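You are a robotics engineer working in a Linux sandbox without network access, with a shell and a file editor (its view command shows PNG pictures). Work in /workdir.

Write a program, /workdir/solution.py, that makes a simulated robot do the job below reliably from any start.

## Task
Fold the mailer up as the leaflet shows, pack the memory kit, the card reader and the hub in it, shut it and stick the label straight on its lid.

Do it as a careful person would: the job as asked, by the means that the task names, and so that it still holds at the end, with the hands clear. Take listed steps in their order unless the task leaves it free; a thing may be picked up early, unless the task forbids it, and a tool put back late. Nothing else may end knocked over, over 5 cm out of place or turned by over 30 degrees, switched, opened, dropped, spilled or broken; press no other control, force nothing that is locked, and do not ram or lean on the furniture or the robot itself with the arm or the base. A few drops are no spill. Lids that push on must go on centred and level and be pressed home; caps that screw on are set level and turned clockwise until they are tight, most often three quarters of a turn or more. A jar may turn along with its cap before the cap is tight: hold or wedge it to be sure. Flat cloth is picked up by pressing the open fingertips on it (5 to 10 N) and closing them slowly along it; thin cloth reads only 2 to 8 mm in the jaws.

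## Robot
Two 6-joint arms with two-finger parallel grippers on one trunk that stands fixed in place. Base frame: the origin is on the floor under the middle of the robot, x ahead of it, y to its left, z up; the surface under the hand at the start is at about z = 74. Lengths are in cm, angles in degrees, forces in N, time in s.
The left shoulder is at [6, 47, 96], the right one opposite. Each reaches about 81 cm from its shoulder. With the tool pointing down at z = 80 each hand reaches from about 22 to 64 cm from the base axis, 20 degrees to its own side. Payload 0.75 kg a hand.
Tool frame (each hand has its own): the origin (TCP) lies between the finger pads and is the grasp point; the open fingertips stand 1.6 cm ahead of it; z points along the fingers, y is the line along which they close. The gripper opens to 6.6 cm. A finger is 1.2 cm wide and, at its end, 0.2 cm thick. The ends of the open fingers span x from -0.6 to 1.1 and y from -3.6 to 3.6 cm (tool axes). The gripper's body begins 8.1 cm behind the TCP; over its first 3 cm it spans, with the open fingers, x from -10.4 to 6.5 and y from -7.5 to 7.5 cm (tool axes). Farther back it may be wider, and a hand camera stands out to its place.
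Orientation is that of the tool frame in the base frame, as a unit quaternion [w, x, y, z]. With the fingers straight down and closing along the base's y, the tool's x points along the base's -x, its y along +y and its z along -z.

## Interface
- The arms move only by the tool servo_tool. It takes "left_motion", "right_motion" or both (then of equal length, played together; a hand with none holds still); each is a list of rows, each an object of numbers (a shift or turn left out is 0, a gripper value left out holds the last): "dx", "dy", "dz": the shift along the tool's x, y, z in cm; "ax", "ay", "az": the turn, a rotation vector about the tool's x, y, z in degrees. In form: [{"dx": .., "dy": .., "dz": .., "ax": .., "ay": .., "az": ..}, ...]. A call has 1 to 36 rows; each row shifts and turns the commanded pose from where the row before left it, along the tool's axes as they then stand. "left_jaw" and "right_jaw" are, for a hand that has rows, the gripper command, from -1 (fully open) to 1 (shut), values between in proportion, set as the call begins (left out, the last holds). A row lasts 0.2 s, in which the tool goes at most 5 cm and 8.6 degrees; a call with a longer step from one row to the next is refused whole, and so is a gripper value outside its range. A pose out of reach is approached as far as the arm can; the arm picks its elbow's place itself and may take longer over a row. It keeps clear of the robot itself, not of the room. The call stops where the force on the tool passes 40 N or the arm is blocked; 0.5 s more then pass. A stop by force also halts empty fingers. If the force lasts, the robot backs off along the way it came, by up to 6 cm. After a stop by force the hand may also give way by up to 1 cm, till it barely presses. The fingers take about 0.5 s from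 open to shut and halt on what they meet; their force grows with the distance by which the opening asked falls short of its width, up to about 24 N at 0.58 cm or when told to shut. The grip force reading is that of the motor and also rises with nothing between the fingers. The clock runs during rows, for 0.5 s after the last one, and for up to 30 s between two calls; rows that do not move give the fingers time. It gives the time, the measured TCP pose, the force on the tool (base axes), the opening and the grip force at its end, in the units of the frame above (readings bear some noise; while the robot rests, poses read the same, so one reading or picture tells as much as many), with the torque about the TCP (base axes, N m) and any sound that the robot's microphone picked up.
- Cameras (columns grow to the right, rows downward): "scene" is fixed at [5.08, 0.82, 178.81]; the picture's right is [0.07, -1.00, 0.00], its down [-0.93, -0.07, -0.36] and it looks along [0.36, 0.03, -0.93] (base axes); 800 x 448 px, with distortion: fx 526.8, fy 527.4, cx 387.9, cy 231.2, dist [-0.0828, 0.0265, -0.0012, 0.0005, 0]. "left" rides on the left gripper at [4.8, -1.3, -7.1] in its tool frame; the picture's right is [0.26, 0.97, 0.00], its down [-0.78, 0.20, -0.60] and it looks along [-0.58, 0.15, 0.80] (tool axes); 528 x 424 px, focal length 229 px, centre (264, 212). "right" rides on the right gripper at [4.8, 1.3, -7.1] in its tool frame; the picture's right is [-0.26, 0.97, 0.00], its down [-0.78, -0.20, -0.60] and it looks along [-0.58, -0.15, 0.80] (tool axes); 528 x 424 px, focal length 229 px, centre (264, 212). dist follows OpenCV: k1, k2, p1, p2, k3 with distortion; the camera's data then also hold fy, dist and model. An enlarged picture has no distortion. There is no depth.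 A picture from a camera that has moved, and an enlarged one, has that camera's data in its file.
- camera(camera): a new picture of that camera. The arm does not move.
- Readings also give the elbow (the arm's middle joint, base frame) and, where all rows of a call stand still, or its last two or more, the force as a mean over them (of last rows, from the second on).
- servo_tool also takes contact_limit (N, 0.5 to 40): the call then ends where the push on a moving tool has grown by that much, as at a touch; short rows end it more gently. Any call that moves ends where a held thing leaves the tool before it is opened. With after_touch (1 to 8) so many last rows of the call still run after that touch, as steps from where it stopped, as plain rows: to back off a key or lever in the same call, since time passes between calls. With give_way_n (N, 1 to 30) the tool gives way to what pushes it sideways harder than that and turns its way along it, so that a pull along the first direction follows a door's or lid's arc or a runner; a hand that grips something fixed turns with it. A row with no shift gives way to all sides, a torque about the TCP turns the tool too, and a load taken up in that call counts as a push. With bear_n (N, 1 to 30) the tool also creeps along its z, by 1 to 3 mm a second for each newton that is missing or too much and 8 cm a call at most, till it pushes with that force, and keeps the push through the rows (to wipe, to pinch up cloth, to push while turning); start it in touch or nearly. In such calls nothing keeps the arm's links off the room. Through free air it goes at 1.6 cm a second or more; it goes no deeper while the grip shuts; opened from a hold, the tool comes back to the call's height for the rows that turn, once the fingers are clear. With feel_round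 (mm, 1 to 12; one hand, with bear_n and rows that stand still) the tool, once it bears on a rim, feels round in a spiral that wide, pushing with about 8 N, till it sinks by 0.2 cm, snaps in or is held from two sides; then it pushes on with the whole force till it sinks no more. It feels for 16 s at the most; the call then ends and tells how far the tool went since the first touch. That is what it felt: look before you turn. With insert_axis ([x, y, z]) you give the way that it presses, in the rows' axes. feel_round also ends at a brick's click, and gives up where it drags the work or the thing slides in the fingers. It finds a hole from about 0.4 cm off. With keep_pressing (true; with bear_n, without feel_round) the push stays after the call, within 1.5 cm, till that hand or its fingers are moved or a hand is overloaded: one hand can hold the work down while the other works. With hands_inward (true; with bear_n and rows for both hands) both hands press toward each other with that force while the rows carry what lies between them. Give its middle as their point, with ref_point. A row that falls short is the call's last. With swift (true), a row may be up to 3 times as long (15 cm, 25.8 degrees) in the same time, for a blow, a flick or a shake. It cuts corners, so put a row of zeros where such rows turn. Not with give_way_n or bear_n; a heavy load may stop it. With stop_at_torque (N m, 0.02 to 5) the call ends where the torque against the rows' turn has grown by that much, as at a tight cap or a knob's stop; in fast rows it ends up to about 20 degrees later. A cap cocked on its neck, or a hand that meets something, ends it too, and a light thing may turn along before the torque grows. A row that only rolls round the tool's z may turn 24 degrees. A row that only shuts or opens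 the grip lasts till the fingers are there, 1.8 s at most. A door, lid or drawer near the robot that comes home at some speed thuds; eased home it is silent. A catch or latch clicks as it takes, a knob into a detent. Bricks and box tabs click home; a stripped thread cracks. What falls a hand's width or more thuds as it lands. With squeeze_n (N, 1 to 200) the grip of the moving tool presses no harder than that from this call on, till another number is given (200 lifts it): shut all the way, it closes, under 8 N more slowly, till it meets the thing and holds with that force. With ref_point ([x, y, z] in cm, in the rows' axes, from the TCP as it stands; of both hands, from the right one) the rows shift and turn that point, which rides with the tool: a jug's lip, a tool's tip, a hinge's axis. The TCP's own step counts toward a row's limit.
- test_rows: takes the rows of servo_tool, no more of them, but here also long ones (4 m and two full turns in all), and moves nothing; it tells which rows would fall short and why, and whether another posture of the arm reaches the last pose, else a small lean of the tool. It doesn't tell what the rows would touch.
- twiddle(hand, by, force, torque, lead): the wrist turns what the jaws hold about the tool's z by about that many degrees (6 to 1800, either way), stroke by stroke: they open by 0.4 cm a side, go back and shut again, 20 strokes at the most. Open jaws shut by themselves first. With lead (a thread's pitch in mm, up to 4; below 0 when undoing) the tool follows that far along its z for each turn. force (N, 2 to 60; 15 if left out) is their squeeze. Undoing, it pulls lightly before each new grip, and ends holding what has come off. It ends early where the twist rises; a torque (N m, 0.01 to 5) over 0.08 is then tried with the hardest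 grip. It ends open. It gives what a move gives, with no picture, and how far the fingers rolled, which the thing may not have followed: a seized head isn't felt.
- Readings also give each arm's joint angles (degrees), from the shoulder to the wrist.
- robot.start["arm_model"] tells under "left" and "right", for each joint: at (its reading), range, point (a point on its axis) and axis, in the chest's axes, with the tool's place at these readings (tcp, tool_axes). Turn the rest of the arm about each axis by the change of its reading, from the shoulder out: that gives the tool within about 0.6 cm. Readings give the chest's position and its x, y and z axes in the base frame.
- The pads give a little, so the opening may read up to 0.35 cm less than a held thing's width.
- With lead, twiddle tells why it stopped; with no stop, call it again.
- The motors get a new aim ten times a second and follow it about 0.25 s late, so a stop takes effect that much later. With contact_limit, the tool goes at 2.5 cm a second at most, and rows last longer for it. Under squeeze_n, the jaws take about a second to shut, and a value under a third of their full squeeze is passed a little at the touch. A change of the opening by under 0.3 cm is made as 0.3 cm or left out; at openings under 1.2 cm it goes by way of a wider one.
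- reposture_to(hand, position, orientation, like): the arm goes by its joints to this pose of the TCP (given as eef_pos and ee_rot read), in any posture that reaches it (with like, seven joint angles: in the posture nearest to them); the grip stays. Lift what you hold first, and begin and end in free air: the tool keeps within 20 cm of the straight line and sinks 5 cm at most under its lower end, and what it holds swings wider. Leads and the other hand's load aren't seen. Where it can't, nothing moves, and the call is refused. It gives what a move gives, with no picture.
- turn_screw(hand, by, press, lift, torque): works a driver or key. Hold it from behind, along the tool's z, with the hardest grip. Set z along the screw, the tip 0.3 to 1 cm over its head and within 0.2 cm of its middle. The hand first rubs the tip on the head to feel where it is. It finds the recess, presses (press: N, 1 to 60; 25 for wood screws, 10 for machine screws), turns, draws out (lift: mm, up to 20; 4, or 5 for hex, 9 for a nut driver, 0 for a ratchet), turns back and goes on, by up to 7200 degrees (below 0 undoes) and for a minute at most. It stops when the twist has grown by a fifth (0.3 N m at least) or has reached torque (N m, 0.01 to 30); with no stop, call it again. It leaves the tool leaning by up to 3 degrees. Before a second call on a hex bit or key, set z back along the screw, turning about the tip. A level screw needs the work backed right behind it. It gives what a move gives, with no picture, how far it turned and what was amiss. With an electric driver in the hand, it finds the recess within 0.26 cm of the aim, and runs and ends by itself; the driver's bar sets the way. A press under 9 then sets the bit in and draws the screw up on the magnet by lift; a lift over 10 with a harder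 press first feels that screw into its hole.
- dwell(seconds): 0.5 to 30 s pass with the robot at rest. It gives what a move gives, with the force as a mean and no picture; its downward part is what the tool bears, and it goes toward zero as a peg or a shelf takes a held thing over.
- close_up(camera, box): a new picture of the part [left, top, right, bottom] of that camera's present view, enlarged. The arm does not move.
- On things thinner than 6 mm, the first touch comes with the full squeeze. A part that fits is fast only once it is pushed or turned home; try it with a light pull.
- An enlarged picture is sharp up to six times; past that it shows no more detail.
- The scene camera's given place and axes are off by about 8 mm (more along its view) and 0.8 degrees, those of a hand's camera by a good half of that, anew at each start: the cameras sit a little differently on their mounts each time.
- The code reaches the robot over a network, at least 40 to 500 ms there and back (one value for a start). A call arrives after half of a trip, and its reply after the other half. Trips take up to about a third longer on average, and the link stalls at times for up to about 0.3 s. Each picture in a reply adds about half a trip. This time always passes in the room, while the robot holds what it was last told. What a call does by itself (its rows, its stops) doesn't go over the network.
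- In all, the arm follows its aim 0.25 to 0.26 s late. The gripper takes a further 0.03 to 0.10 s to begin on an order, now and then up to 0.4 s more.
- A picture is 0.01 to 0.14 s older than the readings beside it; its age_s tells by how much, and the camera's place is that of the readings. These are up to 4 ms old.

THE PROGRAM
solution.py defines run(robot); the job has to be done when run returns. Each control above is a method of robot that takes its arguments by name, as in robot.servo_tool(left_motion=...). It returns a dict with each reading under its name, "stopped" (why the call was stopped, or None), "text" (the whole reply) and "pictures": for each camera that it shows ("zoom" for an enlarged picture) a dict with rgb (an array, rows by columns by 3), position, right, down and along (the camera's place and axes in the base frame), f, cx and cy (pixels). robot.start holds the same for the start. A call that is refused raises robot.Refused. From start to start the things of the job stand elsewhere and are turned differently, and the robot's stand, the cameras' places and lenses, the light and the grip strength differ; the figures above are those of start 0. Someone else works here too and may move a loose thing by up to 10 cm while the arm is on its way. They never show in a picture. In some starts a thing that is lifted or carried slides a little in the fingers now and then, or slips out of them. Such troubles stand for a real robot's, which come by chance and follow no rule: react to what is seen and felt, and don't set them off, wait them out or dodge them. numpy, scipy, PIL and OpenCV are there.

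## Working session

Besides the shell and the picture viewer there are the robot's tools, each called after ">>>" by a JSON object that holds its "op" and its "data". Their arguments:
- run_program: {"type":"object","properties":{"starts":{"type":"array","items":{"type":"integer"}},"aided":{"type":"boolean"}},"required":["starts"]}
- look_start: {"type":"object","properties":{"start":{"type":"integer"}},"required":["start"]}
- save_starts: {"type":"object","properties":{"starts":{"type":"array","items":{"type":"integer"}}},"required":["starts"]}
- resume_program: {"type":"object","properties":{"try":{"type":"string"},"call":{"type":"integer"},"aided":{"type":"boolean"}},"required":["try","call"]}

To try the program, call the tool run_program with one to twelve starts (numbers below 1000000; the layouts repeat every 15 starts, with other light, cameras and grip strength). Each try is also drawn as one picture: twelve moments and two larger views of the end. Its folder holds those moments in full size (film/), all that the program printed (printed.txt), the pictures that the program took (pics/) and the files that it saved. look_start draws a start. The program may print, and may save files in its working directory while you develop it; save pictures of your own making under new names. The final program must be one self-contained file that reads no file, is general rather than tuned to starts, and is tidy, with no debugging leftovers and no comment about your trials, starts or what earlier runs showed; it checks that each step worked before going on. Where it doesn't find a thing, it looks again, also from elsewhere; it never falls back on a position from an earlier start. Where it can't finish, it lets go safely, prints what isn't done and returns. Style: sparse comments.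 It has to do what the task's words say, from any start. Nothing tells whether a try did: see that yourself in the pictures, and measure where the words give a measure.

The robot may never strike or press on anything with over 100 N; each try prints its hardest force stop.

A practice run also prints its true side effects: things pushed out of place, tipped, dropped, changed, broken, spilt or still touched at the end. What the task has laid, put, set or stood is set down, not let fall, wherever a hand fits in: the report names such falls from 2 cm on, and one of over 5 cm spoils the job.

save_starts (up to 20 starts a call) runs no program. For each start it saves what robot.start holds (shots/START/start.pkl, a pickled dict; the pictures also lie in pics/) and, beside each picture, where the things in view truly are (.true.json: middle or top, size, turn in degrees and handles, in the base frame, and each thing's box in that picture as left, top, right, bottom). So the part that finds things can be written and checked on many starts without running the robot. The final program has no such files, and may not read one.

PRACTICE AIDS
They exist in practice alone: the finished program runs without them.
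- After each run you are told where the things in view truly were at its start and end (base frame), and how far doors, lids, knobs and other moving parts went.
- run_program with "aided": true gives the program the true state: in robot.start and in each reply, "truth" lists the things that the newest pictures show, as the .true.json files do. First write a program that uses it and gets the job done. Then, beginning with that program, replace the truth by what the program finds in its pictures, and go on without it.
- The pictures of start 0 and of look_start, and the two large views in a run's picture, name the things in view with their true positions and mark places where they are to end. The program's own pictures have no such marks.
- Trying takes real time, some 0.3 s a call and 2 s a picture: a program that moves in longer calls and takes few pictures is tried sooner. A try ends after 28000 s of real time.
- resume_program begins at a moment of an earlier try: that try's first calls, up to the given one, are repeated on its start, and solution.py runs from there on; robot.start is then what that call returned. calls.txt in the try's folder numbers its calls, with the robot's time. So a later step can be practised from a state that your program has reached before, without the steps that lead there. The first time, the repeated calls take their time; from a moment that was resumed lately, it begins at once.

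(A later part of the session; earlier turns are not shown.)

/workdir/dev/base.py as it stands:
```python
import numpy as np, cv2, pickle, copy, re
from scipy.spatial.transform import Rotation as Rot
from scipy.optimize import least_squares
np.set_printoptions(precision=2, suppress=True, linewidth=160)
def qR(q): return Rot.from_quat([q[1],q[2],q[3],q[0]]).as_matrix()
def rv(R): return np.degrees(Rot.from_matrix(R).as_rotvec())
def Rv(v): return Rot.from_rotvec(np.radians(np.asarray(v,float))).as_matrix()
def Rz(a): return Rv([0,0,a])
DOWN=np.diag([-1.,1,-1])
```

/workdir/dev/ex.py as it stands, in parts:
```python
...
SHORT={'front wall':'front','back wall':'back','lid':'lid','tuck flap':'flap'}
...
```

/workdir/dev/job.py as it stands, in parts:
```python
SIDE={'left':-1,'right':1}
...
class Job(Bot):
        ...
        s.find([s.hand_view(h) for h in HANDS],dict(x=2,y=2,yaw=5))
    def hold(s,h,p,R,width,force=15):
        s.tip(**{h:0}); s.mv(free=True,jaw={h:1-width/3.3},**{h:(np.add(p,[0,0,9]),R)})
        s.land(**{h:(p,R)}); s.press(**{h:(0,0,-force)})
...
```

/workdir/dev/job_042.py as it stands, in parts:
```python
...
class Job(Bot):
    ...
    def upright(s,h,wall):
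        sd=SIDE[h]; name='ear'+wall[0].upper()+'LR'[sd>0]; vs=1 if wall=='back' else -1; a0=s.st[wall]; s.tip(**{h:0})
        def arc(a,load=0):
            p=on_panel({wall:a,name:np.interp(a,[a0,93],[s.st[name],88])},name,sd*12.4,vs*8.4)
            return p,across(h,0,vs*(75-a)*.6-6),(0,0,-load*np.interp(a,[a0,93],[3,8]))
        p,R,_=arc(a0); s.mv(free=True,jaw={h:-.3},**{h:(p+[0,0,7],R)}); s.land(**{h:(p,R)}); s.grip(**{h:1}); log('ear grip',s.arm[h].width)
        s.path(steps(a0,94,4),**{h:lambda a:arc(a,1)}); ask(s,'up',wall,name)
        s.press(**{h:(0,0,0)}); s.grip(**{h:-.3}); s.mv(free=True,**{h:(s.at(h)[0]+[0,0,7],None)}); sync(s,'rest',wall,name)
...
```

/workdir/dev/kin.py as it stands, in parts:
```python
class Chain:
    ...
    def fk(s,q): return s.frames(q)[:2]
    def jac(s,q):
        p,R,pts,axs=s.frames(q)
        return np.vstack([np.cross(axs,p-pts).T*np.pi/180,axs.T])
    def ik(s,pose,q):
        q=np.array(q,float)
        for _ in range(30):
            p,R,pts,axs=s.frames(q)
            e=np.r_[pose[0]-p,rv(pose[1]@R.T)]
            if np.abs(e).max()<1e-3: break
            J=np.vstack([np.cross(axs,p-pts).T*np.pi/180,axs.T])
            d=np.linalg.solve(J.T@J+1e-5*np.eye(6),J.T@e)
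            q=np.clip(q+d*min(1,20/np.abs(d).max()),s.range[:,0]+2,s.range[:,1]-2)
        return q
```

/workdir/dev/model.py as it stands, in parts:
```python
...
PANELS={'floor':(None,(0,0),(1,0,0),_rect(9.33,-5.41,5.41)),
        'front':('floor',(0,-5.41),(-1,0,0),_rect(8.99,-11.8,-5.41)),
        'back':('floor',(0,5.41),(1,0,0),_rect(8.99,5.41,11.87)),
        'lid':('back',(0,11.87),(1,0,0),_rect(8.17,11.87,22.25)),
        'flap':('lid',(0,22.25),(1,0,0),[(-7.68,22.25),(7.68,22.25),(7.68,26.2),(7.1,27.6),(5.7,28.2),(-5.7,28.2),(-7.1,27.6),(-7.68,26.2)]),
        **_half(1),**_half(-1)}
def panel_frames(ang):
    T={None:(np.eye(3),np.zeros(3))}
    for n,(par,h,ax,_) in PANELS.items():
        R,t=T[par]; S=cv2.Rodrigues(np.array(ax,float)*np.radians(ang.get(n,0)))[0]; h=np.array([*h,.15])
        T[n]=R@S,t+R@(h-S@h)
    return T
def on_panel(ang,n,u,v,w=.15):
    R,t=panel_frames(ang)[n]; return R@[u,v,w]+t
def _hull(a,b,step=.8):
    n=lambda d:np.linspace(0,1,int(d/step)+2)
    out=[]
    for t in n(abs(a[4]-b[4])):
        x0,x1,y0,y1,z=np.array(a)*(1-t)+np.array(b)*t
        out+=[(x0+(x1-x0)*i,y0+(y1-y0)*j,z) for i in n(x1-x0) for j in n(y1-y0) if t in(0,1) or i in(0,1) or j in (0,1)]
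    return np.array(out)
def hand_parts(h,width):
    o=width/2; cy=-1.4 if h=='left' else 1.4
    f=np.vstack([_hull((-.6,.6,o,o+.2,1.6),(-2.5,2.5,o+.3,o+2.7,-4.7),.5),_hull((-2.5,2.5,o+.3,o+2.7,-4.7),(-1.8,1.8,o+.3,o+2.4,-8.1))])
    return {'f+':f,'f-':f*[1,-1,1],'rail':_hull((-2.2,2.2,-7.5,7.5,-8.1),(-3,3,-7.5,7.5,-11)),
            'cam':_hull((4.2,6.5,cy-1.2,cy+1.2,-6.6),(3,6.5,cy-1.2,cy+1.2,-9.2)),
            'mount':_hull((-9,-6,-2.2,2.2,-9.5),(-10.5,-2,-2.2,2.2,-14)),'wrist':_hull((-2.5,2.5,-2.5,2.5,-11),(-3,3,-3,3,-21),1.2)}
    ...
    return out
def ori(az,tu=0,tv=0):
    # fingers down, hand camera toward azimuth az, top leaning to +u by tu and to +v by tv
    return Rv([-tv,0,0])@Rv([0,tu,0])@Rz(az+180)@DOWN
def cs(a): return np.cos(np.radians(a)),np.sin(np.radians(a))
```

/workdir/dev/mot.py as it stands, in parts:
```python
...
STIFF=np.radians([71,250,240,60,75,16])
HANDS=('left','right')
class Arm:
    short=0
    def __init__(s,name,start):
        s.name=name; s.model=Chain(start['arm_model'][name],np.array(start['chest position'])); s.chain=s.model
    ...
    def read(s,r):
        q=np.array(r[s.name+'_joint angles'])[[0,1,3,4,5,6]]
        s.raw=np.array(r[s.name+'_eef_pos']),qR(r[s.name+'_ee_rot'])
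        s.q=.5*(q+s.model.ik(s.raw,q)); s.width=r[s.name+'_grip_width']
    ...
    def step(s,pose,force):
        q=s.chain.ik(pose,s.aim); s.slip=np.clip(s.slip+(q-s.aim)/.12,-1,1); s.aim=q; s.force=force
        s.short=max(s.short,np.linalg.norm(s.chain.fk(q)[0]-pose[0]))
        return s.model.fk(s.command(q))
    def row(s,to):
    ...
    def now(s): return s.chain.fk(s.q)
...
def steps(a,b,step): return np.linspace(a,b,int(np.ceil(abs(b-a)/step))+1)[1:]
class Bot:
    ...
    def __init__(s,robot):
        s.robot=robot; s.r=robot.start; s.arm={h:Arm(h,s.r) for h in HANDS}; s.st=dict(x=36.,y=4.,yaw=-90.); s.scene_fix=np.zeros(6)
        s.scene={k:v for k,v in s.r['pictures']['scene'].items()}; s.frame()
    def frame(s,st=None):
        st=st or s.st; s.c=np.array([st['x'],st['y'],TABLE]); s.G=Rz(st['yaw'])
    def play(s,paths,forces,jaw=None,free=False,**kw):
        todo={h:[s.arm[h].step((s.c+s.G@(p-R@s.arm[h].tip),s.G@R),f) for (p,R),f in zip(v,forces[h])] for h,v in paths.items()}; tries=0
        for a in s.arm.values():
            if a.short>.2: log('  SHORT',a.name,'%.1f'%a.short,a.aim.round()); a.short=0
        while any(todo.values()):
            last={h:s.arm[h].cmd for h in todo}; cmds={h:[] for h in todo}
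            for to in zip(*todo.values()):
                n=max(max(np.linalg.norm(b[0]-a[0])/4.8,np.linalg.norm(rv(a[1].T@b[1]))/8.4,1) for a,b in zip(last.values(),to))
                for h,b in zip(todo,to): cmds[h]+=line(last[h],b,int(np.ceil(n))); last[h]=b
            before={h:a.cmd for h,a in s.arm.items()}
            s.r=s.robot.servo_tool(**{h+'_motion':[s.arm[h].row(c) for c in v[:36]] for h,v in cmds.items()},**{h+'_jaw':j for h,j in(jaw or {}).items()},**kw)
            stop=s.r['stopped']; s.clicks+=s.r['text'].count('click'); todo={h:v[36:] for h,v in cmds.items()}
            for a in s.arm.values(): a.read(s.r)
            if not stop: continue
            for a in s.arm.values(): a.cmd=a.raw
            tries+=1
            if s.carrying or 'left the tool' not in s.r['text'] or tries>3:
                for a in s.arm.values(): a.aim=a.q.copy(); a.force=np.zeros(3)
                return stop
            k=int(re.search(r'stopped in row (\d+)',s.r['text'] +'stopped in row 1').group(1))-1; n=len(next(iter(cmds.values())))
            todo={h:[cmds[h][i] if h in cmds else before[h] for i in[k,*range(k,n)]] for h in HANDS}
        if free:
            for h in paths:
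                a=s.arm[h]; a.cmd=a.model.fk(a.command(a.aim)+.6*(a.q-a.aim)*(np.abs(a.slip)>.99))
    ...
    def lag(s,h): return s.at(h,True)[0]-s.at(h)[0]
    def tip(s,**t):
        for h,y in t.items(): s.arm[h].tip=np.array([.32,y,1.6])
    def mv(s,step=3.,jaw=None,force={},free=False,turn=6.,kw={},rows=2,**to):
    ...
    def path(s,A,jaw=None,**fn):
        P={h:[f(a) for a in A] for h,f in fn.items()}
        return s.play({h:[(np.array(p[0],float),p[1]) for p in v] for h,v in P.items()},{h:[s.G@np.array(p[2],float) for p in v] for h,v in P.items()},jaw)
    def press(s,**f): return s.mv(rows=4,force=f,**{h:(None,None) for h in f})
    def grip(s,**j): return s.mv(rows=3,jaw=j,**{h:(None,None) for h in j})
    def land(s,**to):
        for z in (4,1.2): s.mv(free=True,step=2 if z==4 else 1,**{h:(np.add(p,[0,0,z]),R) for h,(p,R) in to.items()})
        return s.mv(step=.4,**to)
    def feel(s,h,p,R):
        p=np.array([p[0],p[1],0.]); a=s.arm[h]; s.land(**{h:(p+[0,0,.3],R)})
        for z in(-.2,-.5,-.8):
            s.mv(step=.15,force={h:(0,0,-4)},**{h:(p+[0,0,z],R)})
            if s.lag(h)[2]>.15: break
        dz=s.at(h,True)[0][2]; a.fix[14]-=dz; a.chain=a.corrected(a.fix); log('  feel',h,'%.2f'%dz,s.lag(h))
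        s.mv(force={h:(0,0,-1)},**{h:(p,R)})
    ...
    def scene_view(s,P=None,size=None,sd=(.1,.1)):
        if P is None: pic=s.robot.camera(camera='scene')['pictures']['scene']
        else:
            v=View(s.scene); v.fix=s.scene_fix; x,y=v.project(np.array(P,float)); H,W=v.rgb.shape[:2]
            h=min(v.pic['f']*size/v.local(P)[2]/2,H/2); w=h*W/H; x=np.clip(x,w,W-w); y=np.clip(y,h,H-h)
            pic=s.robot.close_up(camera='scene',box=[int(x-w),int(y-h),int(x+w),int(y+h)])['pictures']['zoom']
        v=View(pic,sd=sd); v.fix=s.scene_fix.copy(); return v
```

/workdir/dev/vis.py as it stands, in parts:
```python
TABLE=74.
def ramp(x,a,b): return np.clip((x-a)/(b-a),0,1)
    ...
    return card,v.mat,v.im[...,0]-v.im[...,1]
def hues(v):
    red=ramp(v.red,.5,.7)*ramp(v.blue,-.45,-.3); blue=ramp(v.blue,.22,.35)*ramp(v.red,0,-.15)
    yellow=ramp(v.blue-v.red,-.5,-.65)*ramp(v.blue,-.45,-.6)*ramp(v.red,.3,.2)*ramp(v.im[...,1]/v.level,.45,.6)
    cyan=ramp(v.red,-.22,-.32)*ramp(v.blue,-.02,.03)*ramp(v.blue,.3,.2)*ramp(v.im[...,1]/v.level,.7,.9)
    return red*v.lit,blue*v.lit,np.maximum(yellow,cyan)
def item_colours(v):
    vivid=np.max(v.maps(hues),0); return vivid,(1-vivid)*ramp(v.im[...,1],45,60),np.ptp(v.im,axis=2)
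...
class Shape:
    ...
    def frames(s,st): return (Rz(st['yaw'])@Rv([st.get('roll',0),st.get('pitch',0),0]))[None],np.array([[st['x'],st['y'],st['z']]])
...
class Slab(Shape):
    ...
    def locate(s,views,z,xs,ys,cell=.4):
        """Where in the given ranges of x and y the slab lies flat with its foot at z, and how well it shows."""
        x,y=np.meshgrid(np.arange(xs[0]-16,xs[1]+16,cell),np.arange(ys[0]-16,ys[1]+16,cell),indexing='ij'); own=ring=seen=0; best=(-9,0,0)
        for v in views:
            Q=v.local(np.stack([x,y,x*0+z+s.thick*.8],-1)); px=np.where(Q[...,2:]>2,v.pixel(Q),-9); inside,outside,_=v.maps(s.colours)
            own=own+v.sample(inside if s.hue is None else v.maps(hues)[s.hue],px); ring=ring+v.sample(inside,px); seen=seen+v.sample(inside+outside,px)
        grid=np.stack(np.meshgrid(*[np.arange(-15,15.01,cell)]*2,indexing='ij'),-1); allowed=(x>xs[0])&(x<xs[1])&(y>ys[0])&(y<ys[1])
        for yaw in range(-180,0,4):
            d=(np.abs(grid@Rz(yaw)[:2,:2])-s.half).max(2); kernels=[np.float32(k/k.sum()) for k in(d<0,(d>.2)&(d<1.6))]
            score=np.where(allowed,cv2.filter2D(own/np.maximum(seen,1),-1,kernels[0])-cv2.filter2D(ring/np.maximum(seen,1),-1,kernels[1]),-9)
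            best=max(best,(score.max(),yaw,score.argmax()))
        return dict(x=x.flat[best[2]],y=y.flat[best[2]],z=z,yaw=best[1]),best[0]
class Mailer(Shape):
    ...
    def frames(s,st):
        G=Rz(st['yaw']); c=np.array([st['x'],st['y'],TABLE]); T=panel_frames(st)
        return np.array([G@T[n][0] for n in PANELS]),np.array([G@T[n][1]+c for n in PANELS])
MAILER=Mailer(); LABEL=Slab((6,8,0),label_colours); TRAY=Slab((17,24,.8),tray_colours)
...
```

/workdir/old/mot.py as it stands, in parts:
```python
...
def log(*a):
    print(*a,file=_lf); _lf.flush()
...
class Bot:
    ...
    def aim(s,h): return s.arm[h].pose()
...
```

View /tmp/a.png

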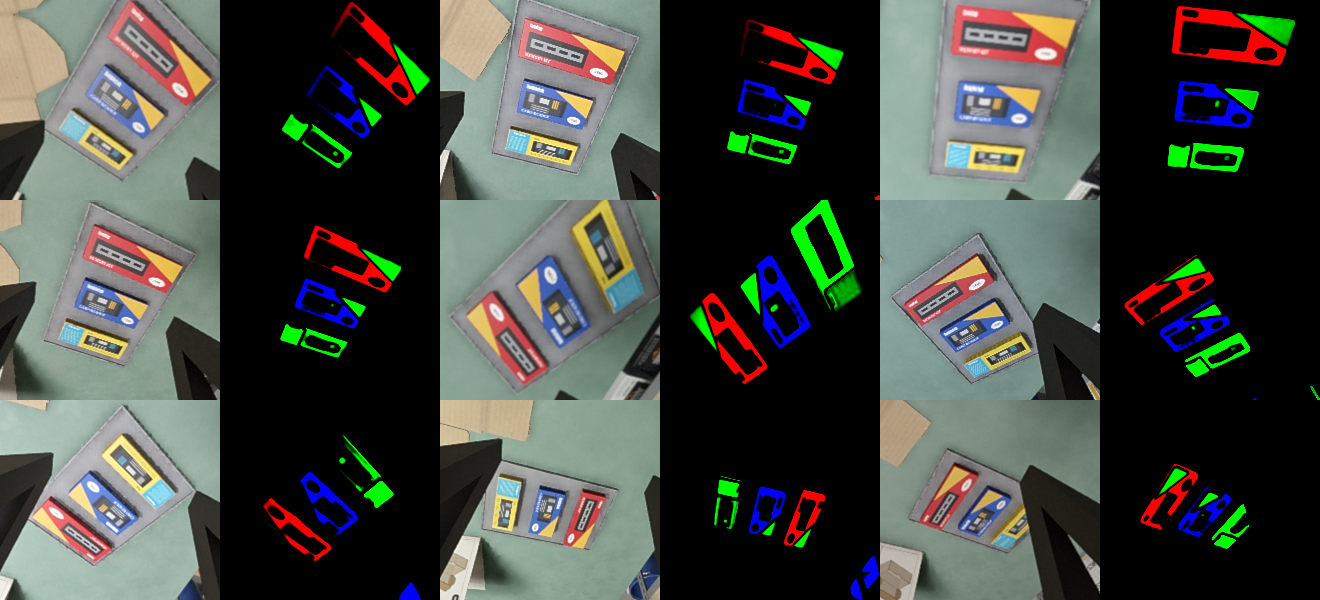

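```bash
cd /workdir; python - <<'E'
s=open('dev/vis.py').read()
a=s.index("def hues(v):"); b=s.index("def item_colours")
s=s[:a]+'''def hues(v):
    red=ramp(v.red,.25,.38)*ramp(v.red+v.blue,.15,.28); blue=ramp(v.blue,.13,.24)*ramp(v.red,0,-.1); bright=v.im[...,1]/v.level
    yellow=ramp(v.blue+2*v.red,-.12,-.24)*ramp(v.blue,-.22,-.32)*ramp(v.red,-.1,-.04)*ramp(bright,.45,.6)
    cyan=ramp(v.red,-.19,-.27)*ramp(v.blue,-.03,.02)*ramp(v.blue,.24,.15)*ramp(bright,.7,.9)
    return red*v.lit,blue*v.lit,np.maximum(yellow,cyan)
'''+s[b:]
s=s.replace("for k in(d<0,(d>.2)&(d<1.6))]","for k in((d<0)&(d>-1.2),(d>.2)&(d<1.6))]")
open('dev/vis.py','w').write(s)
s=open('dev/kin.py').read()
s=s.replace(s[s.index("    def jac(s"):s.index("    def ik(s")],'''    def spare(s,tcp,along):
        """By how much the wrist could go farther out, for tool points and the directions of their fingers."""
        _,_,P,_=s.frames(np.array([0,s.range[1,1]-2,90,0,0,0])); shoulder,elbow,wrist=P[[1,2,4]]
        upper,fore=np.linalg.norm(elbow-shoulder),np.linalg.norm(wrist-elbow)
        W=tcp-along*np.linalg.norm(s.tcp-s.point[4])-shoulder; rise=W[...,2]-(elbow-shoulder)[2]
        bent=np.hypot(*(elbow-shoulder)[:2])+np.sqrt(np.maximum(fore**2-rise**2,0))
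        far=np.where(rise<fore*(elbow-shoulder)[2]/upper,bent,99)
        return np.minimum(far,np.sqrt(np.maximum((upper+fore-1.5)**2-W[...,2]**2,0)))-np.hypot(W[...,0],W[...,1])
''')
open('dev/kin.py','w').write(s)
s=open('dev/mot.py').read()
s=s.replace("    short=0\n","").replace("        s.short=max(s.short,np.linalg.norm(s.chain.fk(q)[0]-pose[0]))\n","")
s=s.replace("""        for a in s.arm.values():
            if a.short>.2: log('  SHORT',a.name,'%.1f'%a.short,a.aim.round()); a.short=0
""","").replace("; log('  feel',h,'%.2f'%dz,s.lag(h))","").replace("v.rgb.shape[:2]","v.shape")
s=s.replace("HANDS=('left','right')\n","HANDS=('left','right')\nSIDE={'left':-1,'right':1}\nclass Stuck(Exception): pass\n")
s=s.replace("""        s.scene={k:v for k,v in s.r['pictures']['scene'].items()}; s.frame()""","""        s.scene=s.r['pictures']['scene']; s.held={}; s.frame()""")
s=s.replace("**{h+'_jaw':j for h,j in(jaw or {}).items()}","**{h+'_jaw':float(np.clip(1-w/3.3,-1,1)) for h,w in(jaw or {}).items()}")
open('dev/mot.py','w').write(s)
E
cat > dev/fold.py <<'E'
OPEN=6.6
def outward(h,lean=0,tv=0,roll=0): return ori(90-SIDE[h]*(90+roll),SIDE[h]*lean,tv)
def across(h,lean=0,tv=0): return ori(-90,SIDE[h]*lean,tv)
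def letter(h): return h[0].upper()
def viewpoint(h,kind='side'):
    u,v,z,R={'side':(17,-2,15,outward(h,20)),'front':(11,-6,14,across(h,12)),'end':(19,-6,12,across(h,8)),'rear':(16,12,13,outward(h,20))}[kind]
    return np.array([SIDE[h]*u,v,z],float),R
class Folder(Bot):
    """The folding moves; h is the hand that works and o the one that holds the mailer down."""
    def park(s):
        for h in list(s.held): s.release(h)
        s.tip(left=0,right=0); s.mv(free=True,jaw=dict(left=OPEN,right=OPEN),**{h:viewpoint(h) for h in HANDS})
    def hold(s,h,p,R,width,force):
        if s.held.get(h)!=p:
            for k in list(s.held): s.release(k)
            s.tip(**{h:0}); s.mv(free=True,jaw={h:width},**{h:[((SIDE[h]*9,-1,14),R),(np.add(p,[0,0,8]),R)]}); s.land(**{h:(p,R)}); s.held[h]=p
        s.press(**{h:(0,0,-force)})
    def hold_floor(s,h): s.hold(h,(SIDE[h]*3,-1,.3),across(h),4,17)
    def unhold(s,h):
        s.held.pop(h,None); s.press(**{h:(0,0,0)}); p,R=s.at(h); s.mv(free=True,**{h:(p+[0,0,3],R)})
    def release(s,h):
        s.unhold(h); p,R=s.at(h); s.mv(free=True,**{h:[((p[0]+SIDE[h]*2,min(p[1],0),11),R),viewpoint(h)]})
    def bear_down(s,h,arc,angle,goal):
        force=14; seen=[]
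        for _ in range(24):
            a=angle(*s.at(h,True)); seen.append(a)
            if a>goal or len(seen)>6 and a<seen[-4]+.5: return
            force=np.clip(force+np.clip(30-np.linalg.norm(s.r[h+'_force']),-3,3),10,28); p,R,F=arc(a+5)
            if s.mv(rows=4,force={h:np.array(F)*force/np.linalg.norm(F)},**{h:(p,R)}): force-=8
    def front_wall(s,h,o,push=12):
        sd=SIDE[h]; a0=max(s.st['front'],0); gap=min(6.4*cs(a0)[1],2); u=sd*4.5
        s.hold(o,(-sd*1,5.8,.3),outward(o,38),OPEN,17); H=s.at(o); s.tip(**{h:sd*3.3})
        def arc(a):
            c,n=cs(a); F=np.interp(a,[0,25,60],[push,push*.85,0])*np.interp(a0,[2,8],[1,.6]); N=np.interp(a,[a0,a0+8],[0,4.5])
            edge=on_panel(dict(front=min(a,90)),'front',u,np.interp(a,[25,60],[-11.4,-11.6]),0)-[0,0,np.interp(a,[50,90],[gap+.05,1.2])]
            face=on_panel(dict(front=a),'front',u,np.interp(a,[90,130],[-10.6,-11]),0)
            return edge if a<=90 else face,outward(h,np.interp(a,[30,90],[0,22]),np.interp(a,[0,30],[-7,-2])),(0,F*c+N*n*np.interp(a,[132,145],[1,.6]),-F*n+N*c)
        def holder(a): return (*H,(0,-np.interp(a,[30,60,130],[arc(a0)[2][1]*.7,3,1]),-17))
        p,R,F=arc(a0); s.mv(free=True,jaw={h:OPEN},**{h:((sd*8,-11,10),outward(h,10))})
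        s.feel(h,p+[0,-1.6,0],R); s.mv(step=.3,**{h:(p+[0,-.6,0],R)}); s.mv(step=.3,force={h:F,o:holder(0)[2]},**{h:(p,R),o:(None,None)})
        first=a0<4; s.path(steps(a0,28 if first else 135,3),**{h:arc,o:holder})
        if not first:
            s.bear_down(h,arc,lambda p,R:180-np.degrees(np.arcsin(np.clip((p[2]-.3)/5.6,0,1))),160)
            s.path(steps(168,110,6),**{h:lambda a:(*arc(a)[:2],(0,0,0))})
        p,R=s.at(h); s.mv(free=True,force={h:(0,0,0),o:(0,0,-17)},**{h:[(p+[0,-1.5,2],R),(p+[sd*2,-1.5,5],outward(h,20))],o:(None,None)})
        s.observe('side',front=7 if first else 85)
    def back_wall(s,h,o):
        s.hold(o,(SIDE[h]*2,-2,.4),outward(o,25,-8),0,16)
        if s.st['lid']+s.st['back']<8:
            s.prise_lid(h,o); s.observe('rear',lid=20,back=2)
        elif s.raise_lid(h,o):
            s.haul_back(h,o); s.park(); s.observe('side','front',back=88,lid=-30,earBL=-22,earBR=-22)
        else: s.observe('rear',lid=45,back=4)
    def lid_tool(s,h,a,lean=0,tv=0): return Rz(-SIDE[h]*np.degrees(np.arctan(.35*max(cs(a)[0],0))))@outward(h,lean,tv)
    def prise_lid(s,h,o,push=10):
        sd=SIDE[h]; s.tip(**{h:-sd*3.3}); s.mv(free=True,jaw={h:OPEN},**{h:((sd*12,18,11),s.lid_tool(h,0,10))})
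        def arc(a):
            c,n=cs(a); N=np.interp(a,[0,14],[0,2.5]); back=min(a/2,14)
            return on_panel(dict(back=back,lid=a-back),'lid',sd*10.2,20.6)-[0,0,.2],s.lid_tool(h,a,0,np.interp(a,[0,30],[8,2])),(-sd*.33*push,-push*c-N*n,-push*n+N*c)
        p,R,F=arc(0); s.feel(h,p+[sd*.5,1.5,0],R); s.mv(step=.3,**{h:(p+[sd*.2,.6,0],R)})
        s.mv(step=.3,force={h:F,o:(sd*2,push*.65,-17)},**{h:(p,R),o:(None,None)}); s.path(steps(0,48,3),**{h:arc})
        s.mv(free=True,step=1.5,force={h:(0,0,0),o:(0,0,-16)},**{h:(s.at(h)[0]+[sd*1,3.5,.5],None),o:(None,None)})
        s.mv(free=True,**{h:(s.at(h)[0]+[sd*4,-1,4],outward(h,20))})
    def raise_lid(s,h,o):
        sd=SIDE[h]; s.tip(**{h:-sd*3.3}); a0=s.st['lid']+s.st['back']; gap=min(9*cs(a0)[1],1.8)
        def arc(a):
            c,n=cs(a); back=s.st['back']+np.interp(a,[a0,a0+20],[0,8]); N=np.interp(a,[a0,a0+15],[0,3]); F=np.interp(a,[0,50],[4,0])
            p=on_panel(dict(back=back,lid=a-back),'lid',sd*np.interp(a,[60,90],[10.4,8.3]),20.8,0)-[0,0,np.interp(a,[45,65,90],[gap,2,4.3])]
            return p,s.lid_tool(h,a,np.interp(a,[25,85],[0,25]),np.interp(a,[0,30],[8,0])),(-sd*.33*(F+N*n),-F*c-N*n,-F*n+N*c)
        p,R,F=arc(a0); s.mv(free=True,jaw={h:OPEN},**{h:(p+[sd*3,1.3,8],s.lid_tool(h,a0,15))})
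        s.land(**{h:(p+[sd*.4,1.3,0],R)}); s.mv(step=.4,force={h:F,o:(0,2,-16)},**{h:(p,R),o:(None,None)})
        s.path(steps(a0,90,3),**{h:arc}); p,R=s.at(h); s.tip(**{h:0})
        for w in(5,3.5,2,0): s.mv(jaw={h:w},**{h:(p+[0,-w/2-.15,0],R)})
        if s.pinch(h): return True
        s.grip(**{h:3}); s.mv(free=True,force={h:(0,0,0)},**{h:(p+[sd*9,0,6],R)})
    def haul_back(s,h,o):
        sd=SIDE[h]
        def at(a,lid): return on_panel(dict(back=a,lid=lid-a),'lid',sd*8.3,16.6),outward(h,25,90-lid)
        def arc(a):
            c,n=cs(a); k=np.interp(a,[120,132],[0,1])
            return *at(a,np.interp(a,[10,55,105,120,135,150],[90,90,64,62,85,105])),(1-k)*np.interp(a,[8,20],[0,5])*np.array([0,-n,c])+k*np.array([0,0,-10])
        s.path(steps(8,122,4),**{h:arc})
        s.held.pop(o); s.press(**{o:(0,0,0)}); p,R=s.at(o); s.mv(free=True,**{o:[(p+[-sd*1,0,2],R),(p+[-sd*18,0,8],R)]})
        s.path(steps(122,140,3),**{h:arc})
        s.bear_down(h,arc,lambda p,R:180-np.degrees(np.arcsin(np.clip((p[2]-.15-4.73*np.hypot(R[0,1],R[1,1]))/6.46,0,1))),160)
        s.mv(step=1,force={h:(0,0,-12)},**{h:[at(166,lid) for lid in(100,90,80)]})
        s.path(steps(166,95,5),**{h:lambda a:(*at(a,np.interp(a,[95,130,166],[58,62,80])),(0,0,np.interp(a,[130,166],[0,-12])))})
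        s.grip(**{h:4}); p,R=s.at(h); s.mv(free=True,**{h:(p+R@[5,0,-8],R)})
    def fold_ear(s,h,o,wall,top=172):
        sd=SIDE[h]; name='ear'+letter(wall)+letter(h); vs=1 if wall=='back' else -1; e0=s.st[name]; s.hold_floor(o); s.tip(**{h:0})
        def arc(e,off=0,load=1):
            R,t=panel_frames({**s.st,name:e})[name]
            return R@[sd*12.7,vs*7.9,-.2-off]+t,Rz(-sd*vs*np.interp(e,[60,172],[0,24]))@outward(h,45),R[:,2]*load*np.interp(e,[e0,e0+20],[0,2.5])
        p,R,_=arc(e0,1.6)
        s.mv(free=True,jaw={h:0},**{h:[((sd*18,p[1]*.5,11),R),(p+[sd*5.5,0,5.5],R),(p+[sd*2,0,2],R),(p,R)]})
        s.mv(step=.5,**{h:arc(e0)[:2]}); s.path(steps(e0,top,5),**{h:arc})
        s.path(steps(top,80,8),**{h:lambda e:arc(e,.3,0)}); s.mv(free=True,**{h:(s.at(h)[0]+[sd*5,0,6],None)})
        s.observe('side',**{name:88})
    def tuck_ears(s,h):
        sd=SIDE[h]; R=outward(h,45); s.tip(**{h:0}); s.mv(free=True,jaw={h:4},**{h:[((sd*15,0,9),R),((sd*12,0,2.7),R)]})
        s.mv(step=.6,force={h:(-sd*3,0,0)},**{h:((sd*7.2,0,2.7),R)}); s.mv(step=.6,force={h:(0,0,0)},**{h:((sd*11,0,2.7),R)})
        s.mv(free=True,**{h:((sd*15,0,9),R)})
    def side_wall(s,h,o):
        n=letter(h); s.hold_floor(o)
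        if s.st['outer'+n]>22: s.roll_side(h,o)
        elif s.st['inner'+n]>12:
            s.raise_side(h,o); s.observe('end',**{'outer'+n:38,'top'+n:0,'inner'+n:s.st['inner'+n]+4})
        else:
            if h=='right': s.tuck_ears(h)
            s.prise_side(h,o); s.observe('end',**{'inner'+n:26})
    def prise_side(s,h,o,push=8):
        sd=SIDE[h]; n='inner'+letter(h); s.tip(**{h:-sd*3.3}); s.mv(free=True,jaw={h:OPEN},**{h:((sd*22,0,10),across(h))})
        def arc(a):
            c,k=cs(a); N=np.interp(a,[0,12],[0,3.3]); F=np.interp(a,[0,35,60],[push,push,push*.6])
            return on_panel({n:a},n,sd*22.3,0)-[0,0,np.interp(a,[0,60],[.2,.4])],across(h,np.interp(a,[0,14],[7,0])),(-sd*(F*c+N*k),0,-F*k+N*c)
        p,R,F=arc(0); s.feel(h,p+[sd*1.4,0,0],R); s.mv(step=.3,**{h:(p+[sd*.4,0,0],R)}); s.mv(step=.3,force={h:F,o:(sd*5,0,-17)},**{h:(p,R),o:(None,None)})
        a=45; s.path(steps(0,a,3),**{h:arc})
        while a<64 and s.at(h,True)[0][2]<4.3: s.path(steps(a,a+3,1.5),**{h:arc}); a+=3
        s.mv(free=True,step=1.5,force={h:(0,0,0),o:(0,0,-17)},**{h:(s.at(h)[0]+[sd*3,0,1.5],across(h,10)),o:(None,None)})
    def raise_side(s,h,o):
        sd=SIDE[h]; n=letter(h); s.tip(**{h:-sd*3.3}); c0=s.st['inner'+n]; c1=10+c0/.56; gap=min(6.2*cs(c0)[1]-.1,1.8)
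        def arc(a):
            g={'outer'+n:max(a,0),'top'+n:np.interp(a,[-10,14,40],[0,10,6]),'inner'+n:np.interp(a,[-10,14,40],[c0,c1,c1-5])}; t=sum(g.values())
            edge=on_panel(g,'inner'+n,sd*22.7,0,0)-[0,0,gap]; face=on_panel(g,'inner'+n,sd*(22.7-gap),0,0)
            return edge if t<90 else face,across(h,np.interp(t,[60,100],[8,15])),np.interp(a,[-10,10,30,70],[0,1,.7,.5])*np.array([-sd*4,0,1.5])
        p,R,_=arc(-10); s.mv(free=True,jaw={h:OPEN},**{h:(p+[sd*1.3,0,8],R)}); s.land(**{h:(p+[sd*1.3,0,0],R)}); s.mv(step=.5,**{h:(p,R)})
        s.path(steps(-10,70,2.5),**{h:arc})
        s.path(steps(70,35,6),**{h:lambda a:(arc(a)[0]+[sd*(70-a)/12,0,0],arc(a)[1],(0,0,0))}); s.mv(free=True,**{h:(s.at(h)[0]+[sd*2,0,5],None)})
    def brace(s,o):
        """Draws the two ears on this hand's side together, which stands the front and back walls upright."""
        sd=SIDE[o]; R=Rz(-sd*8)@outward(o,60); s.tip(**{o:0}); p=np.array([sd*5.8,.4,5.9])
        s.mv(free=True,jaw={o:OPEN},**{o:[((sd*4,-1,9),None),((sd*8,0,12),None),(p+[0,0,5],R)]}); s.land(**{o:(p,R)}); s.press(**{o:(0,0,-12)})
        for w in steps(6.6,.4,1.3): s.mv(jaw={o:w},force={o:(0,0,-15)},**{o:((*p[:2],np.interp(w,[.4,6.6],[5,5.9])),R)})
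        s.mv(rows=3,jaw={o:1.6},force={o:(0,0,-12)},**{o:((*p[:2],5.3),R)})
    def steady(s,o):
        sd=SIDE[o]; R=outward(o,55); s.tip(**{o:0}); p=np.array([sd*8.2,0,6.6])
        s.mv(free=True,jaw={o:5},**{o:[((sd*4,-1,9),None),((sd*8,0,11),None),(p+[0,0,4],R)]}); s.land(**{o:(p,R)}); s.press(**{o:(0,0,-13)})
    def roll_side(s,h,o):
        sd=SIDE[h]; n=letter(h); a0=s.st['outer'+n]; c0=s.st['inner'+n]; c1=10+c0/.56; t0=a0+c0; t1=96+c0+(c1-c0)*.35; t2=104+c1; t3=178+c1
        def shape(t):
            a=np.interp(t,[t0,t1],[a0,91]); b=np.interp(t,[t0,t1,t2,t3],[0,5,13,87]); lean=np.interp(t,[185,t3,240,270],[35,20,0,4])
            d=np.interp(t,[t1,t2,t3,240],[1.7,1.9,2.8,4.6]); F,c=panel_frames({'outer'+n:a,'top'+n:b,'inner'+n:t-a-b})['inner'+n]
            p=F@[sd*(16.5+d),0,0]+c; edge=F@[sd*22.7,0,0]+c
            if t<80: p[2]=max(p[2],edge[2]-3.3); p[0]=edge[0]-sd*(edge[2]-p[2])*.2
            if t>240: p[2]=shape(240)[0][2]
            N=np.interp(t,[t0,t1,t2,t2+15,225,245],[0,3,22/d,19/d,19/d,0]); T=np.interp(t,[t1,t2],[0,.25])*N
            return p,across(h,lean,np.interp(t,[150,205],[0,-10])),F@[sd*T,0,N]*[np.interp(t,[180,195],[1,0]),1,1],(9.48-sd*p[0])/cs(lean)[0]
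        s.unhold(o); s.steady(o) if s.st['outer'+letter(o)]>80 else s.brace(o)
        p,R,_,_=shape(t0); s.tip(**{h:sd*1.8}); s.mv(free=True,jaw={h:3.6},**{h:[(p+[sd*2.5,0,6],R),(p+[sd*2,0,0],R)]}); s.mv(step=.5,**{h:(p,R)})
        s.path(steps(t0,t2+12,3),**{h:shape}); T=np.r_[t2+12,steps(t2+12,218,13),229,240,250,260,270]
        for b0,b1 in zip(T,T[1:]):
            w=shape(b1)[3]; s.tip(**{h:sd*w/2}); s.path(steps(b0,b1,3),jaw={h:w},**{h:shape})
        s.grip(**{h:0}); s.tip(**{h:0}); p=s.at(h)[0]; s.clicks=0
        for lift,push in((.4,10),(.4,14),(.6,16)):
            s.mv(force={h:(0,0,0)},**{h:(p+[0,0,lift],across(h,8+10*lift,-10))})
            s.mv(force={h:(0,0,-push)},**{h:(p+[0,0,-.4],across(h,0,-10))})
            if s.clicks>1: break
        s.mv(force={h:(0,0,0)},**{h:(s.at(h,True)[0],None)}); s.grip(**{h:3.6}); s.mv(free=True,**{h:(s.at(h)[0]+[0,1.2,7],None)})
        s.press(**{o:(0,0,0)}); s.mv(free=True,**{o:[(s.at(o)[0]+[0,0,z],None) for z in(1,2,3,7)]}); s.park()
        s.observe('side','front',front=89,back=89,**{'outer'+n:90,'top'+n:85,'inner'+n:95,'earF'+n:90,'earB'+n:90})
    def seat(s,h,force=18,u=8.4,v=0,width=5):
        sd=SIDE[h]; R=outward(h,55); s.tip(**{h:0}); p=np.array([sd*u,v,7.05])
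        s.mv(free=True,jaw={h:width},**{h:(p+[0,0,4],R)}); s.land(**{h:(p,R)}); s.press(**{h:(0,0,-force)})
    def lock_side(s,h,o):
        s.seat(h,u=8.2); s.unhold(h); s.park(); s.observe('side',**{'top'+letter(h):94,'inner'+letter(h):86})
    def fold_wing(s,h,o):
        sd=SIDE[h]; n='wing'+letter(h); L0=s.st['lid']; s.tip(**{h:0})
        def arc(w,off=0,load=1):
            R,t=panel_frames({**s.st,n:max(w,0),'lid':np.interp(w,[-10,14,50,90,130,175,190],[L0,-10,-14,-30,-52,-68,-76])})[n]; W=[50,90,130,175]
            return R@[sd*13,17.2,-.2-off]+t,Rz(-sd*np.interp(w,W,[0,5,15,20]))@outward(h,np.interp(w,W,[55,50,42,32])),R[:,2]*load*np.interp(w,[-10,14,40],[0,4.5,4])
        p,R,_=arc(-10,2.2); s.mv(free=True,jaw={h:0},**{h:[((sd*20,0,14),R),(p+[sd*6,0,1],R),(p,R)]})
        s.hold(o,(sd*2.5,-.5,.3),outward(o,18,-6),1.5,20); s.mv(step=.5,**{h:arc(-10)[:2]}); s.path(steps(-10,175,4),**{h:arc})
        s.path(steps(175,80,8),**{h:lambda w:arc(w,.5,0)}); s.mv(free=True,**{h:(s.at(h)[0]+[sd*7,-2,2],None)})
        s.unhold(o); s.mv(free=True,**{o:(s.at(o)[0]+[0,-2,7],None)}); s.park(); s.observe('side','front',lid=-38,**{n:94})
    def fold_flap(s,h,o):
        sd=SIDE[h]; L0=s.st['lid']+s.st['back']-90
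        def at(L,tilt): return on_panel(dict(back=90,lid=L),'flap',-sd*1,22.6,.35),outward(h,np.interp(tilt,[20,50],[12,5]),-tilt)
        def arc(k,load=1): return *at(L0+k*(-62-L0),20+k*39),np.array([0,3,-3*k])*load
        s.seat(o,15); p,R=at(L0,20); s.tip(**{h:sd*3.3})
        s.mv(free=True,jaw={h:OPEN},**{h:[((sd*12,0,20),R),(p-R[:,2]*7+[0,-.5,0],R)]}); s.mv(step=1,**{h:(p+[0,-.5,0],R)})
        for w in(5.2,3.8,2.4,1.2,0): s.tip(**{h:sd*w/2}); s.mv(jaw={h:w},force={h:(0,3,0)},**{h:(p,R)})
        s.grip(**{h:0}); s.path(steps(0,1,.06),**{h:arc}); s.path(steps(1,.25,.1),**{h:lambda k:arc(k,0)})
        s.grip(**{h:3.3}); p,R=s.at(h); s.mv(free=True,**{h:(p-R[:,2]*9,R)}); s.unhold(o); s.park(); s.observe('side',lid=-39,flap=67)
    def shut(s,h,o):
        """One finger brings the lid over while the other bends the flap in; the holder leaves before the lid reaches it."""
        sd=SIDE[h]; L0=s.st['lid']+s.st['back']-90; f0=min(s.st['flap'],72); s.tip(**{h:-sd*3.3}); bias=np.zeros(3)
        def arc(t):
            L=np.interp(t,[L0,38,50,70,110],[L0,38,44,49,89]); f=np.interp(t,[L0,0,50,70,79,110],[f0,f0+6,f0+6,112,110,90]); g=dict(back=90,lid=L,flap=f)
            c,n=cs(f); d=np.sqrt(6.6**2-(5*n)**2)-5*c; d=np.interp(t,[38,50],[-1.2,d]) if t<=79 else np.interp(t,[79,90,110],[d,5.9,4.6])
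            A=on_panel(g,'lid' if d>0 else 'flap',0,22.25-d+.1*np.sign(d),0); front=max(on_panel(g,'flap',0,27.1,0)[2],7.5)
            tilt=np.degrees(np.arcsin(np.clip((front-A[2])/6.6,-1,1))); tilt=np.interp(t,[L0,0,30,46,50],[-15,0,8,8,tilt]) if t<=79 else np.interp(t,[79,110],[tilt,3])
            return A+bias,outward(h,np.interp(t,[20,45],[18,10]),tilt),(0,np.interp(t,[L0,0,38,50,70,110],[0,-2,0,0,2,0]),np.interp(t,[L0,0,38,79,110],[0,-1,-2,-3,-8]))
        s.seat(o,19,8.4,-2,4.2); p,R,_=arc(L0); H=s.at(o); holder={o:lambda t:(*H,(sd*1,-.7*arc(t)[2][1],-19))}
        s.mv(free=True,jaw={h:OPEN},**{h:[((sd*12,0,20),R),(p-R[:,2]*8+[0,1,0],R)]}); s.mv(step=1,**{h:(p+[0,1,0],R)}); s.mv(step=.5,**{h:(p,R)})
        T=[L0,0,22,38,44,50,57,64,70,76,82,110]
        for t0,t1 in zip(T,T[1:]):
            if t0==82: s.press(**{o:(0,0,0)}); s.mv(free=True,**{o:(H[0]+[-sd*6,0,1],None)}); holder={}
            if s.path(steps(t0,t1,4 if t1<=38 else 1.5),**{h:arc},**holder): break
            bias[:]=np.clip(bias-.6*(s.lag(h)+bias),-1,1)
        s.press(left=(0,0,0),right=(0,0,0)); s.mv(free=True,**{k:(s.at(k)[0]+[SIDE[k]*2,0,7],None) for k in HANDS}); s.park(); s.observe('side','front',lid=91,flap=88)
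    def lower_item(s,h,o):
        s.mv(**{h:[((0,0,z),outward(h)) for z in(12,.7)]})
    def stick_label(s,h,o):
        s.mv(**{h:((2.6,-3.1,7.2),Rz(-10)@across(h,70)),o:((3,0,6.65),outward(o,25))})
E
cat > dev/place.py <<'E'
def box_distance(P,box):
    pose,half,top=box; d=np.abs((P[...,:2]-[pose['x'],pose['y']])@Rz(pose['yaw'])[:2,:2])-half
    a,b,c=d[...,0],d[...,1],P[...,2]-top
    return (np.sqrt(np.maximum(a,0)**2+np.maximum(b,0)**2+np.maximum(c,0)**2)+np.minimum(np.maximum(np.maximum(a,b),c),0)).min(-1)
def thin(P,cell): return P[np.unique(np.round(P/cell),axis=0,return_index=True)[1]]
def card_points(st):
    T=panel_frames(st); E=MAILER.edges[::2]; frames=[T[n] for n in PANELS]
    return np.array([frames[int(i)][0]@[u,v,.15]+frames[int(i)][1] for i,u,v in E[:,:3]])
class Rehearsal(Folder):
    """Goes through a step without the robot, to learn how much room and reach it takes."""
    clicks=2
    def __init__(s,st,step):
        s.st=dict(st); s.G=np.eye(3); s.held={}; s.now={h:viewpoint(h) for h in HANDS}; s.poses={h:[(*s.now[h],OPEN)] for h in HANDS}
        s.arm={h:SimpleNamespace(tip=np.array([.32,0,1.6]),force=np.zeros(3),width=OPEN) for h in HANDS}; s.card=card_points(st)
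        for _ in range(3):
            step.move(s,*step.hands)
            if step.done(s.st): break
        P=np.vstack([hand_parts(h,w)@R.T+p for h in HANDS for p,R,w in s.poses[h][::2]]); P=thin(P[P[:,2]<12.5],.7)
        s.hands=P[np.hypot(P[:,0]/1.4,P[:,1])>8]
    def at(s,h,real=False): return s.now[h][0]+s.now[h][1]@s.arm[h].tip,s.now[h][1]
    def play(s,paths,forces,jaw=None,free=False,**kw):
        for h,v in paths.items():
            a=s.arm[h]; a.width=(jaw or {}).get(h,a.width); s.poses[h]+=[(p-R@a.tip,R,a.width) for p,R in v]; s.now[h]=s.poses[h][-1][:2]
    def feel(s,h,p,R): s.land(**{h:(np.r_[p[:2],0],R)})
    def pinch(s,h): return True
    def bear_down(s,h,arc,angle,goal): s.path([goal],**{h:arc})
    def observe(s,*kinds,**expected):
        s.take_views(kinds); s.st.update(expected)
    def hand_view(s,h): return None
    def margin(s,job,xy,yaw):
        """The least clearance or spare reach, in cm, with the mailer at each of the places xy."""
        G=Rz(yaw); c=np.c_[xy,np.zeros(len(xy))][:,None]; hands=s.hands@G.T+c
        out=[job.card_margin(s.card,xy,yaw),box_distance(hands,PLATFORM)+.7]+[box_distance(hands,b)-.6 for b in job.obstacles]
        for h,poses in s.poses.items():
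            p=np.array([q[0] for q in poses])@G.T; z=np.array([q[1][:,2] for q in poses])@G.T
            out.append(job.arm[h].model.spare(p+c+[0,0,TABLE],z).min(-1))
        return np.min(out,0)
PLATFORM=(dict(x=-1,y=0,yaw=0),(20,200),9.3)
PLACES=np.array([(x,y) for x in np.arange(31,42.1) for y in np.arange(-16,20.1)]); TURNS=np.arange(-102,-77,4.)
E
python - <<'E'
s=open('/workdir/dev/model.py').read()
a=s.index("def hand_parts"); b=s.index("def ori(")
s=s[:a]+'''@lru_cache(None)
def _hand(h,width):
    o=width/2; cy=-1.4 if h=='left' else 1.4
    finger=_hull((-.6,.6,o,o+.2,1.6),(-2.5,2.5,o+.3,o+2.7,-4.7))
    return np.vstack([finger,finger*[1,-1,1],_hull((-2.2,2.2,-7.5,7.5,-8.1),(-3,3,-7.5,7.5,-11)),
                      _hull((4.2,6.5,cy-1.2,cy+1.2,-6.6),(3,6.5,cy-1.2,cy+1.2,-9.2)),_hull((-9,-6,-2.2,2.2,-9.5),(-10.5,-2,-2.2,2.2,-14))])
def hand_parts(h,width): return _hand(h,round(width))
'''+s[b:]
s=s.replace("def _hull(a,b,step=.8)","def _hull(a,b,step=2.)")
import shutil; shutil.copy('/workdir/dev/model.py','/workdir/dev/model_066.py')
open('/workdir/dev/model.py','w').write(s)
s=open('/workdir/dev/base.py').read().replace("from scipy.spatial.tr","from functools import lru_cache\nfrom types import SimpleNamespace\nfrom scipy.spatial.tr"); open('/workdir/dev/base.py','w').write(s)
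s=open('/workdir/dev/fold.py').read()
s=s.replace("    def hold(s,h,p","""    def take_views(s,kinds):
        free=[h for h in HANDS if h not in s.held]; views=[]; s.tip(**dict.fromkeys(free,0))
        for kind in kinds:
            s.mv(free=True,jaw=dict.fromkeys(free,OPEN),**{h:viewpoint(h,kind) for h in free}); views+=[s.hand_view(h) for h in free]
        if len(kinds)>1: s.park()
        return views
    def pinch(s,h):
        s.grip(**{h:0}); return s.arm[h].width>.05
    def hold(s,h,p""",1)
open('/workdir/dev/fold.py','w').write(s)
E
grep -h -E "^(pinch|wall|forked)" runs/05*/log.txt runs/04*/log.txt | cut -c1-40 | sort | uniq -c; grep -E "rest|done" runs/05[1-4]*/log.txt | sed 's/| l.*//; s/t[0-9.]* (\[.*, 0)//' | cut -c1-150 | head -30
```

```text
      1 forked 0.3 t805.0 ([32.7, 4.0, 74.2], -9
      1 forked 0.3 t805.3 ([32.7, 3.9, 74.2], -9
      1 forked 0.4 t802.5 ([32.9, 3.9, 74.1], -9
      1 pinch 0.23
      1 wall 0.23
runs/051_start3/log.txt:rest  earBR=87 back=82 
runs/051_start3/log.txt:rest  front=70 earFR=91 
runs/051_start3/log.txt:rest  earBL=88 back=72 
runs/051_start3/log.txt:rest  earFL=93 front=70 
runs/051_start3/log.txt:rest  innerL=14 topL=-0 
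runs/051_start3/log.txt:rest  innerL=18 topL=1 outerL=34 
runs/051_start3/log.txt:done  innerL=72 topL=41 outerL=52 earBL=88 front=88 lid=-32 
runs/052_start3/log.txt:done  earFR=71 earBR=68 lid=-32 
runs/052_start3/log.txt:rest   
runs/053_start3/log.txt:rest   
runs/053_start3/log.txt:rest  innerR=11 topR=-1 
runs/053_start3/log.txt:rest  innerR=16 topR=-11 outerR=33 earFR=91 earBR=87 
runs/053_start3/log.txt:done  lid=-33 
```

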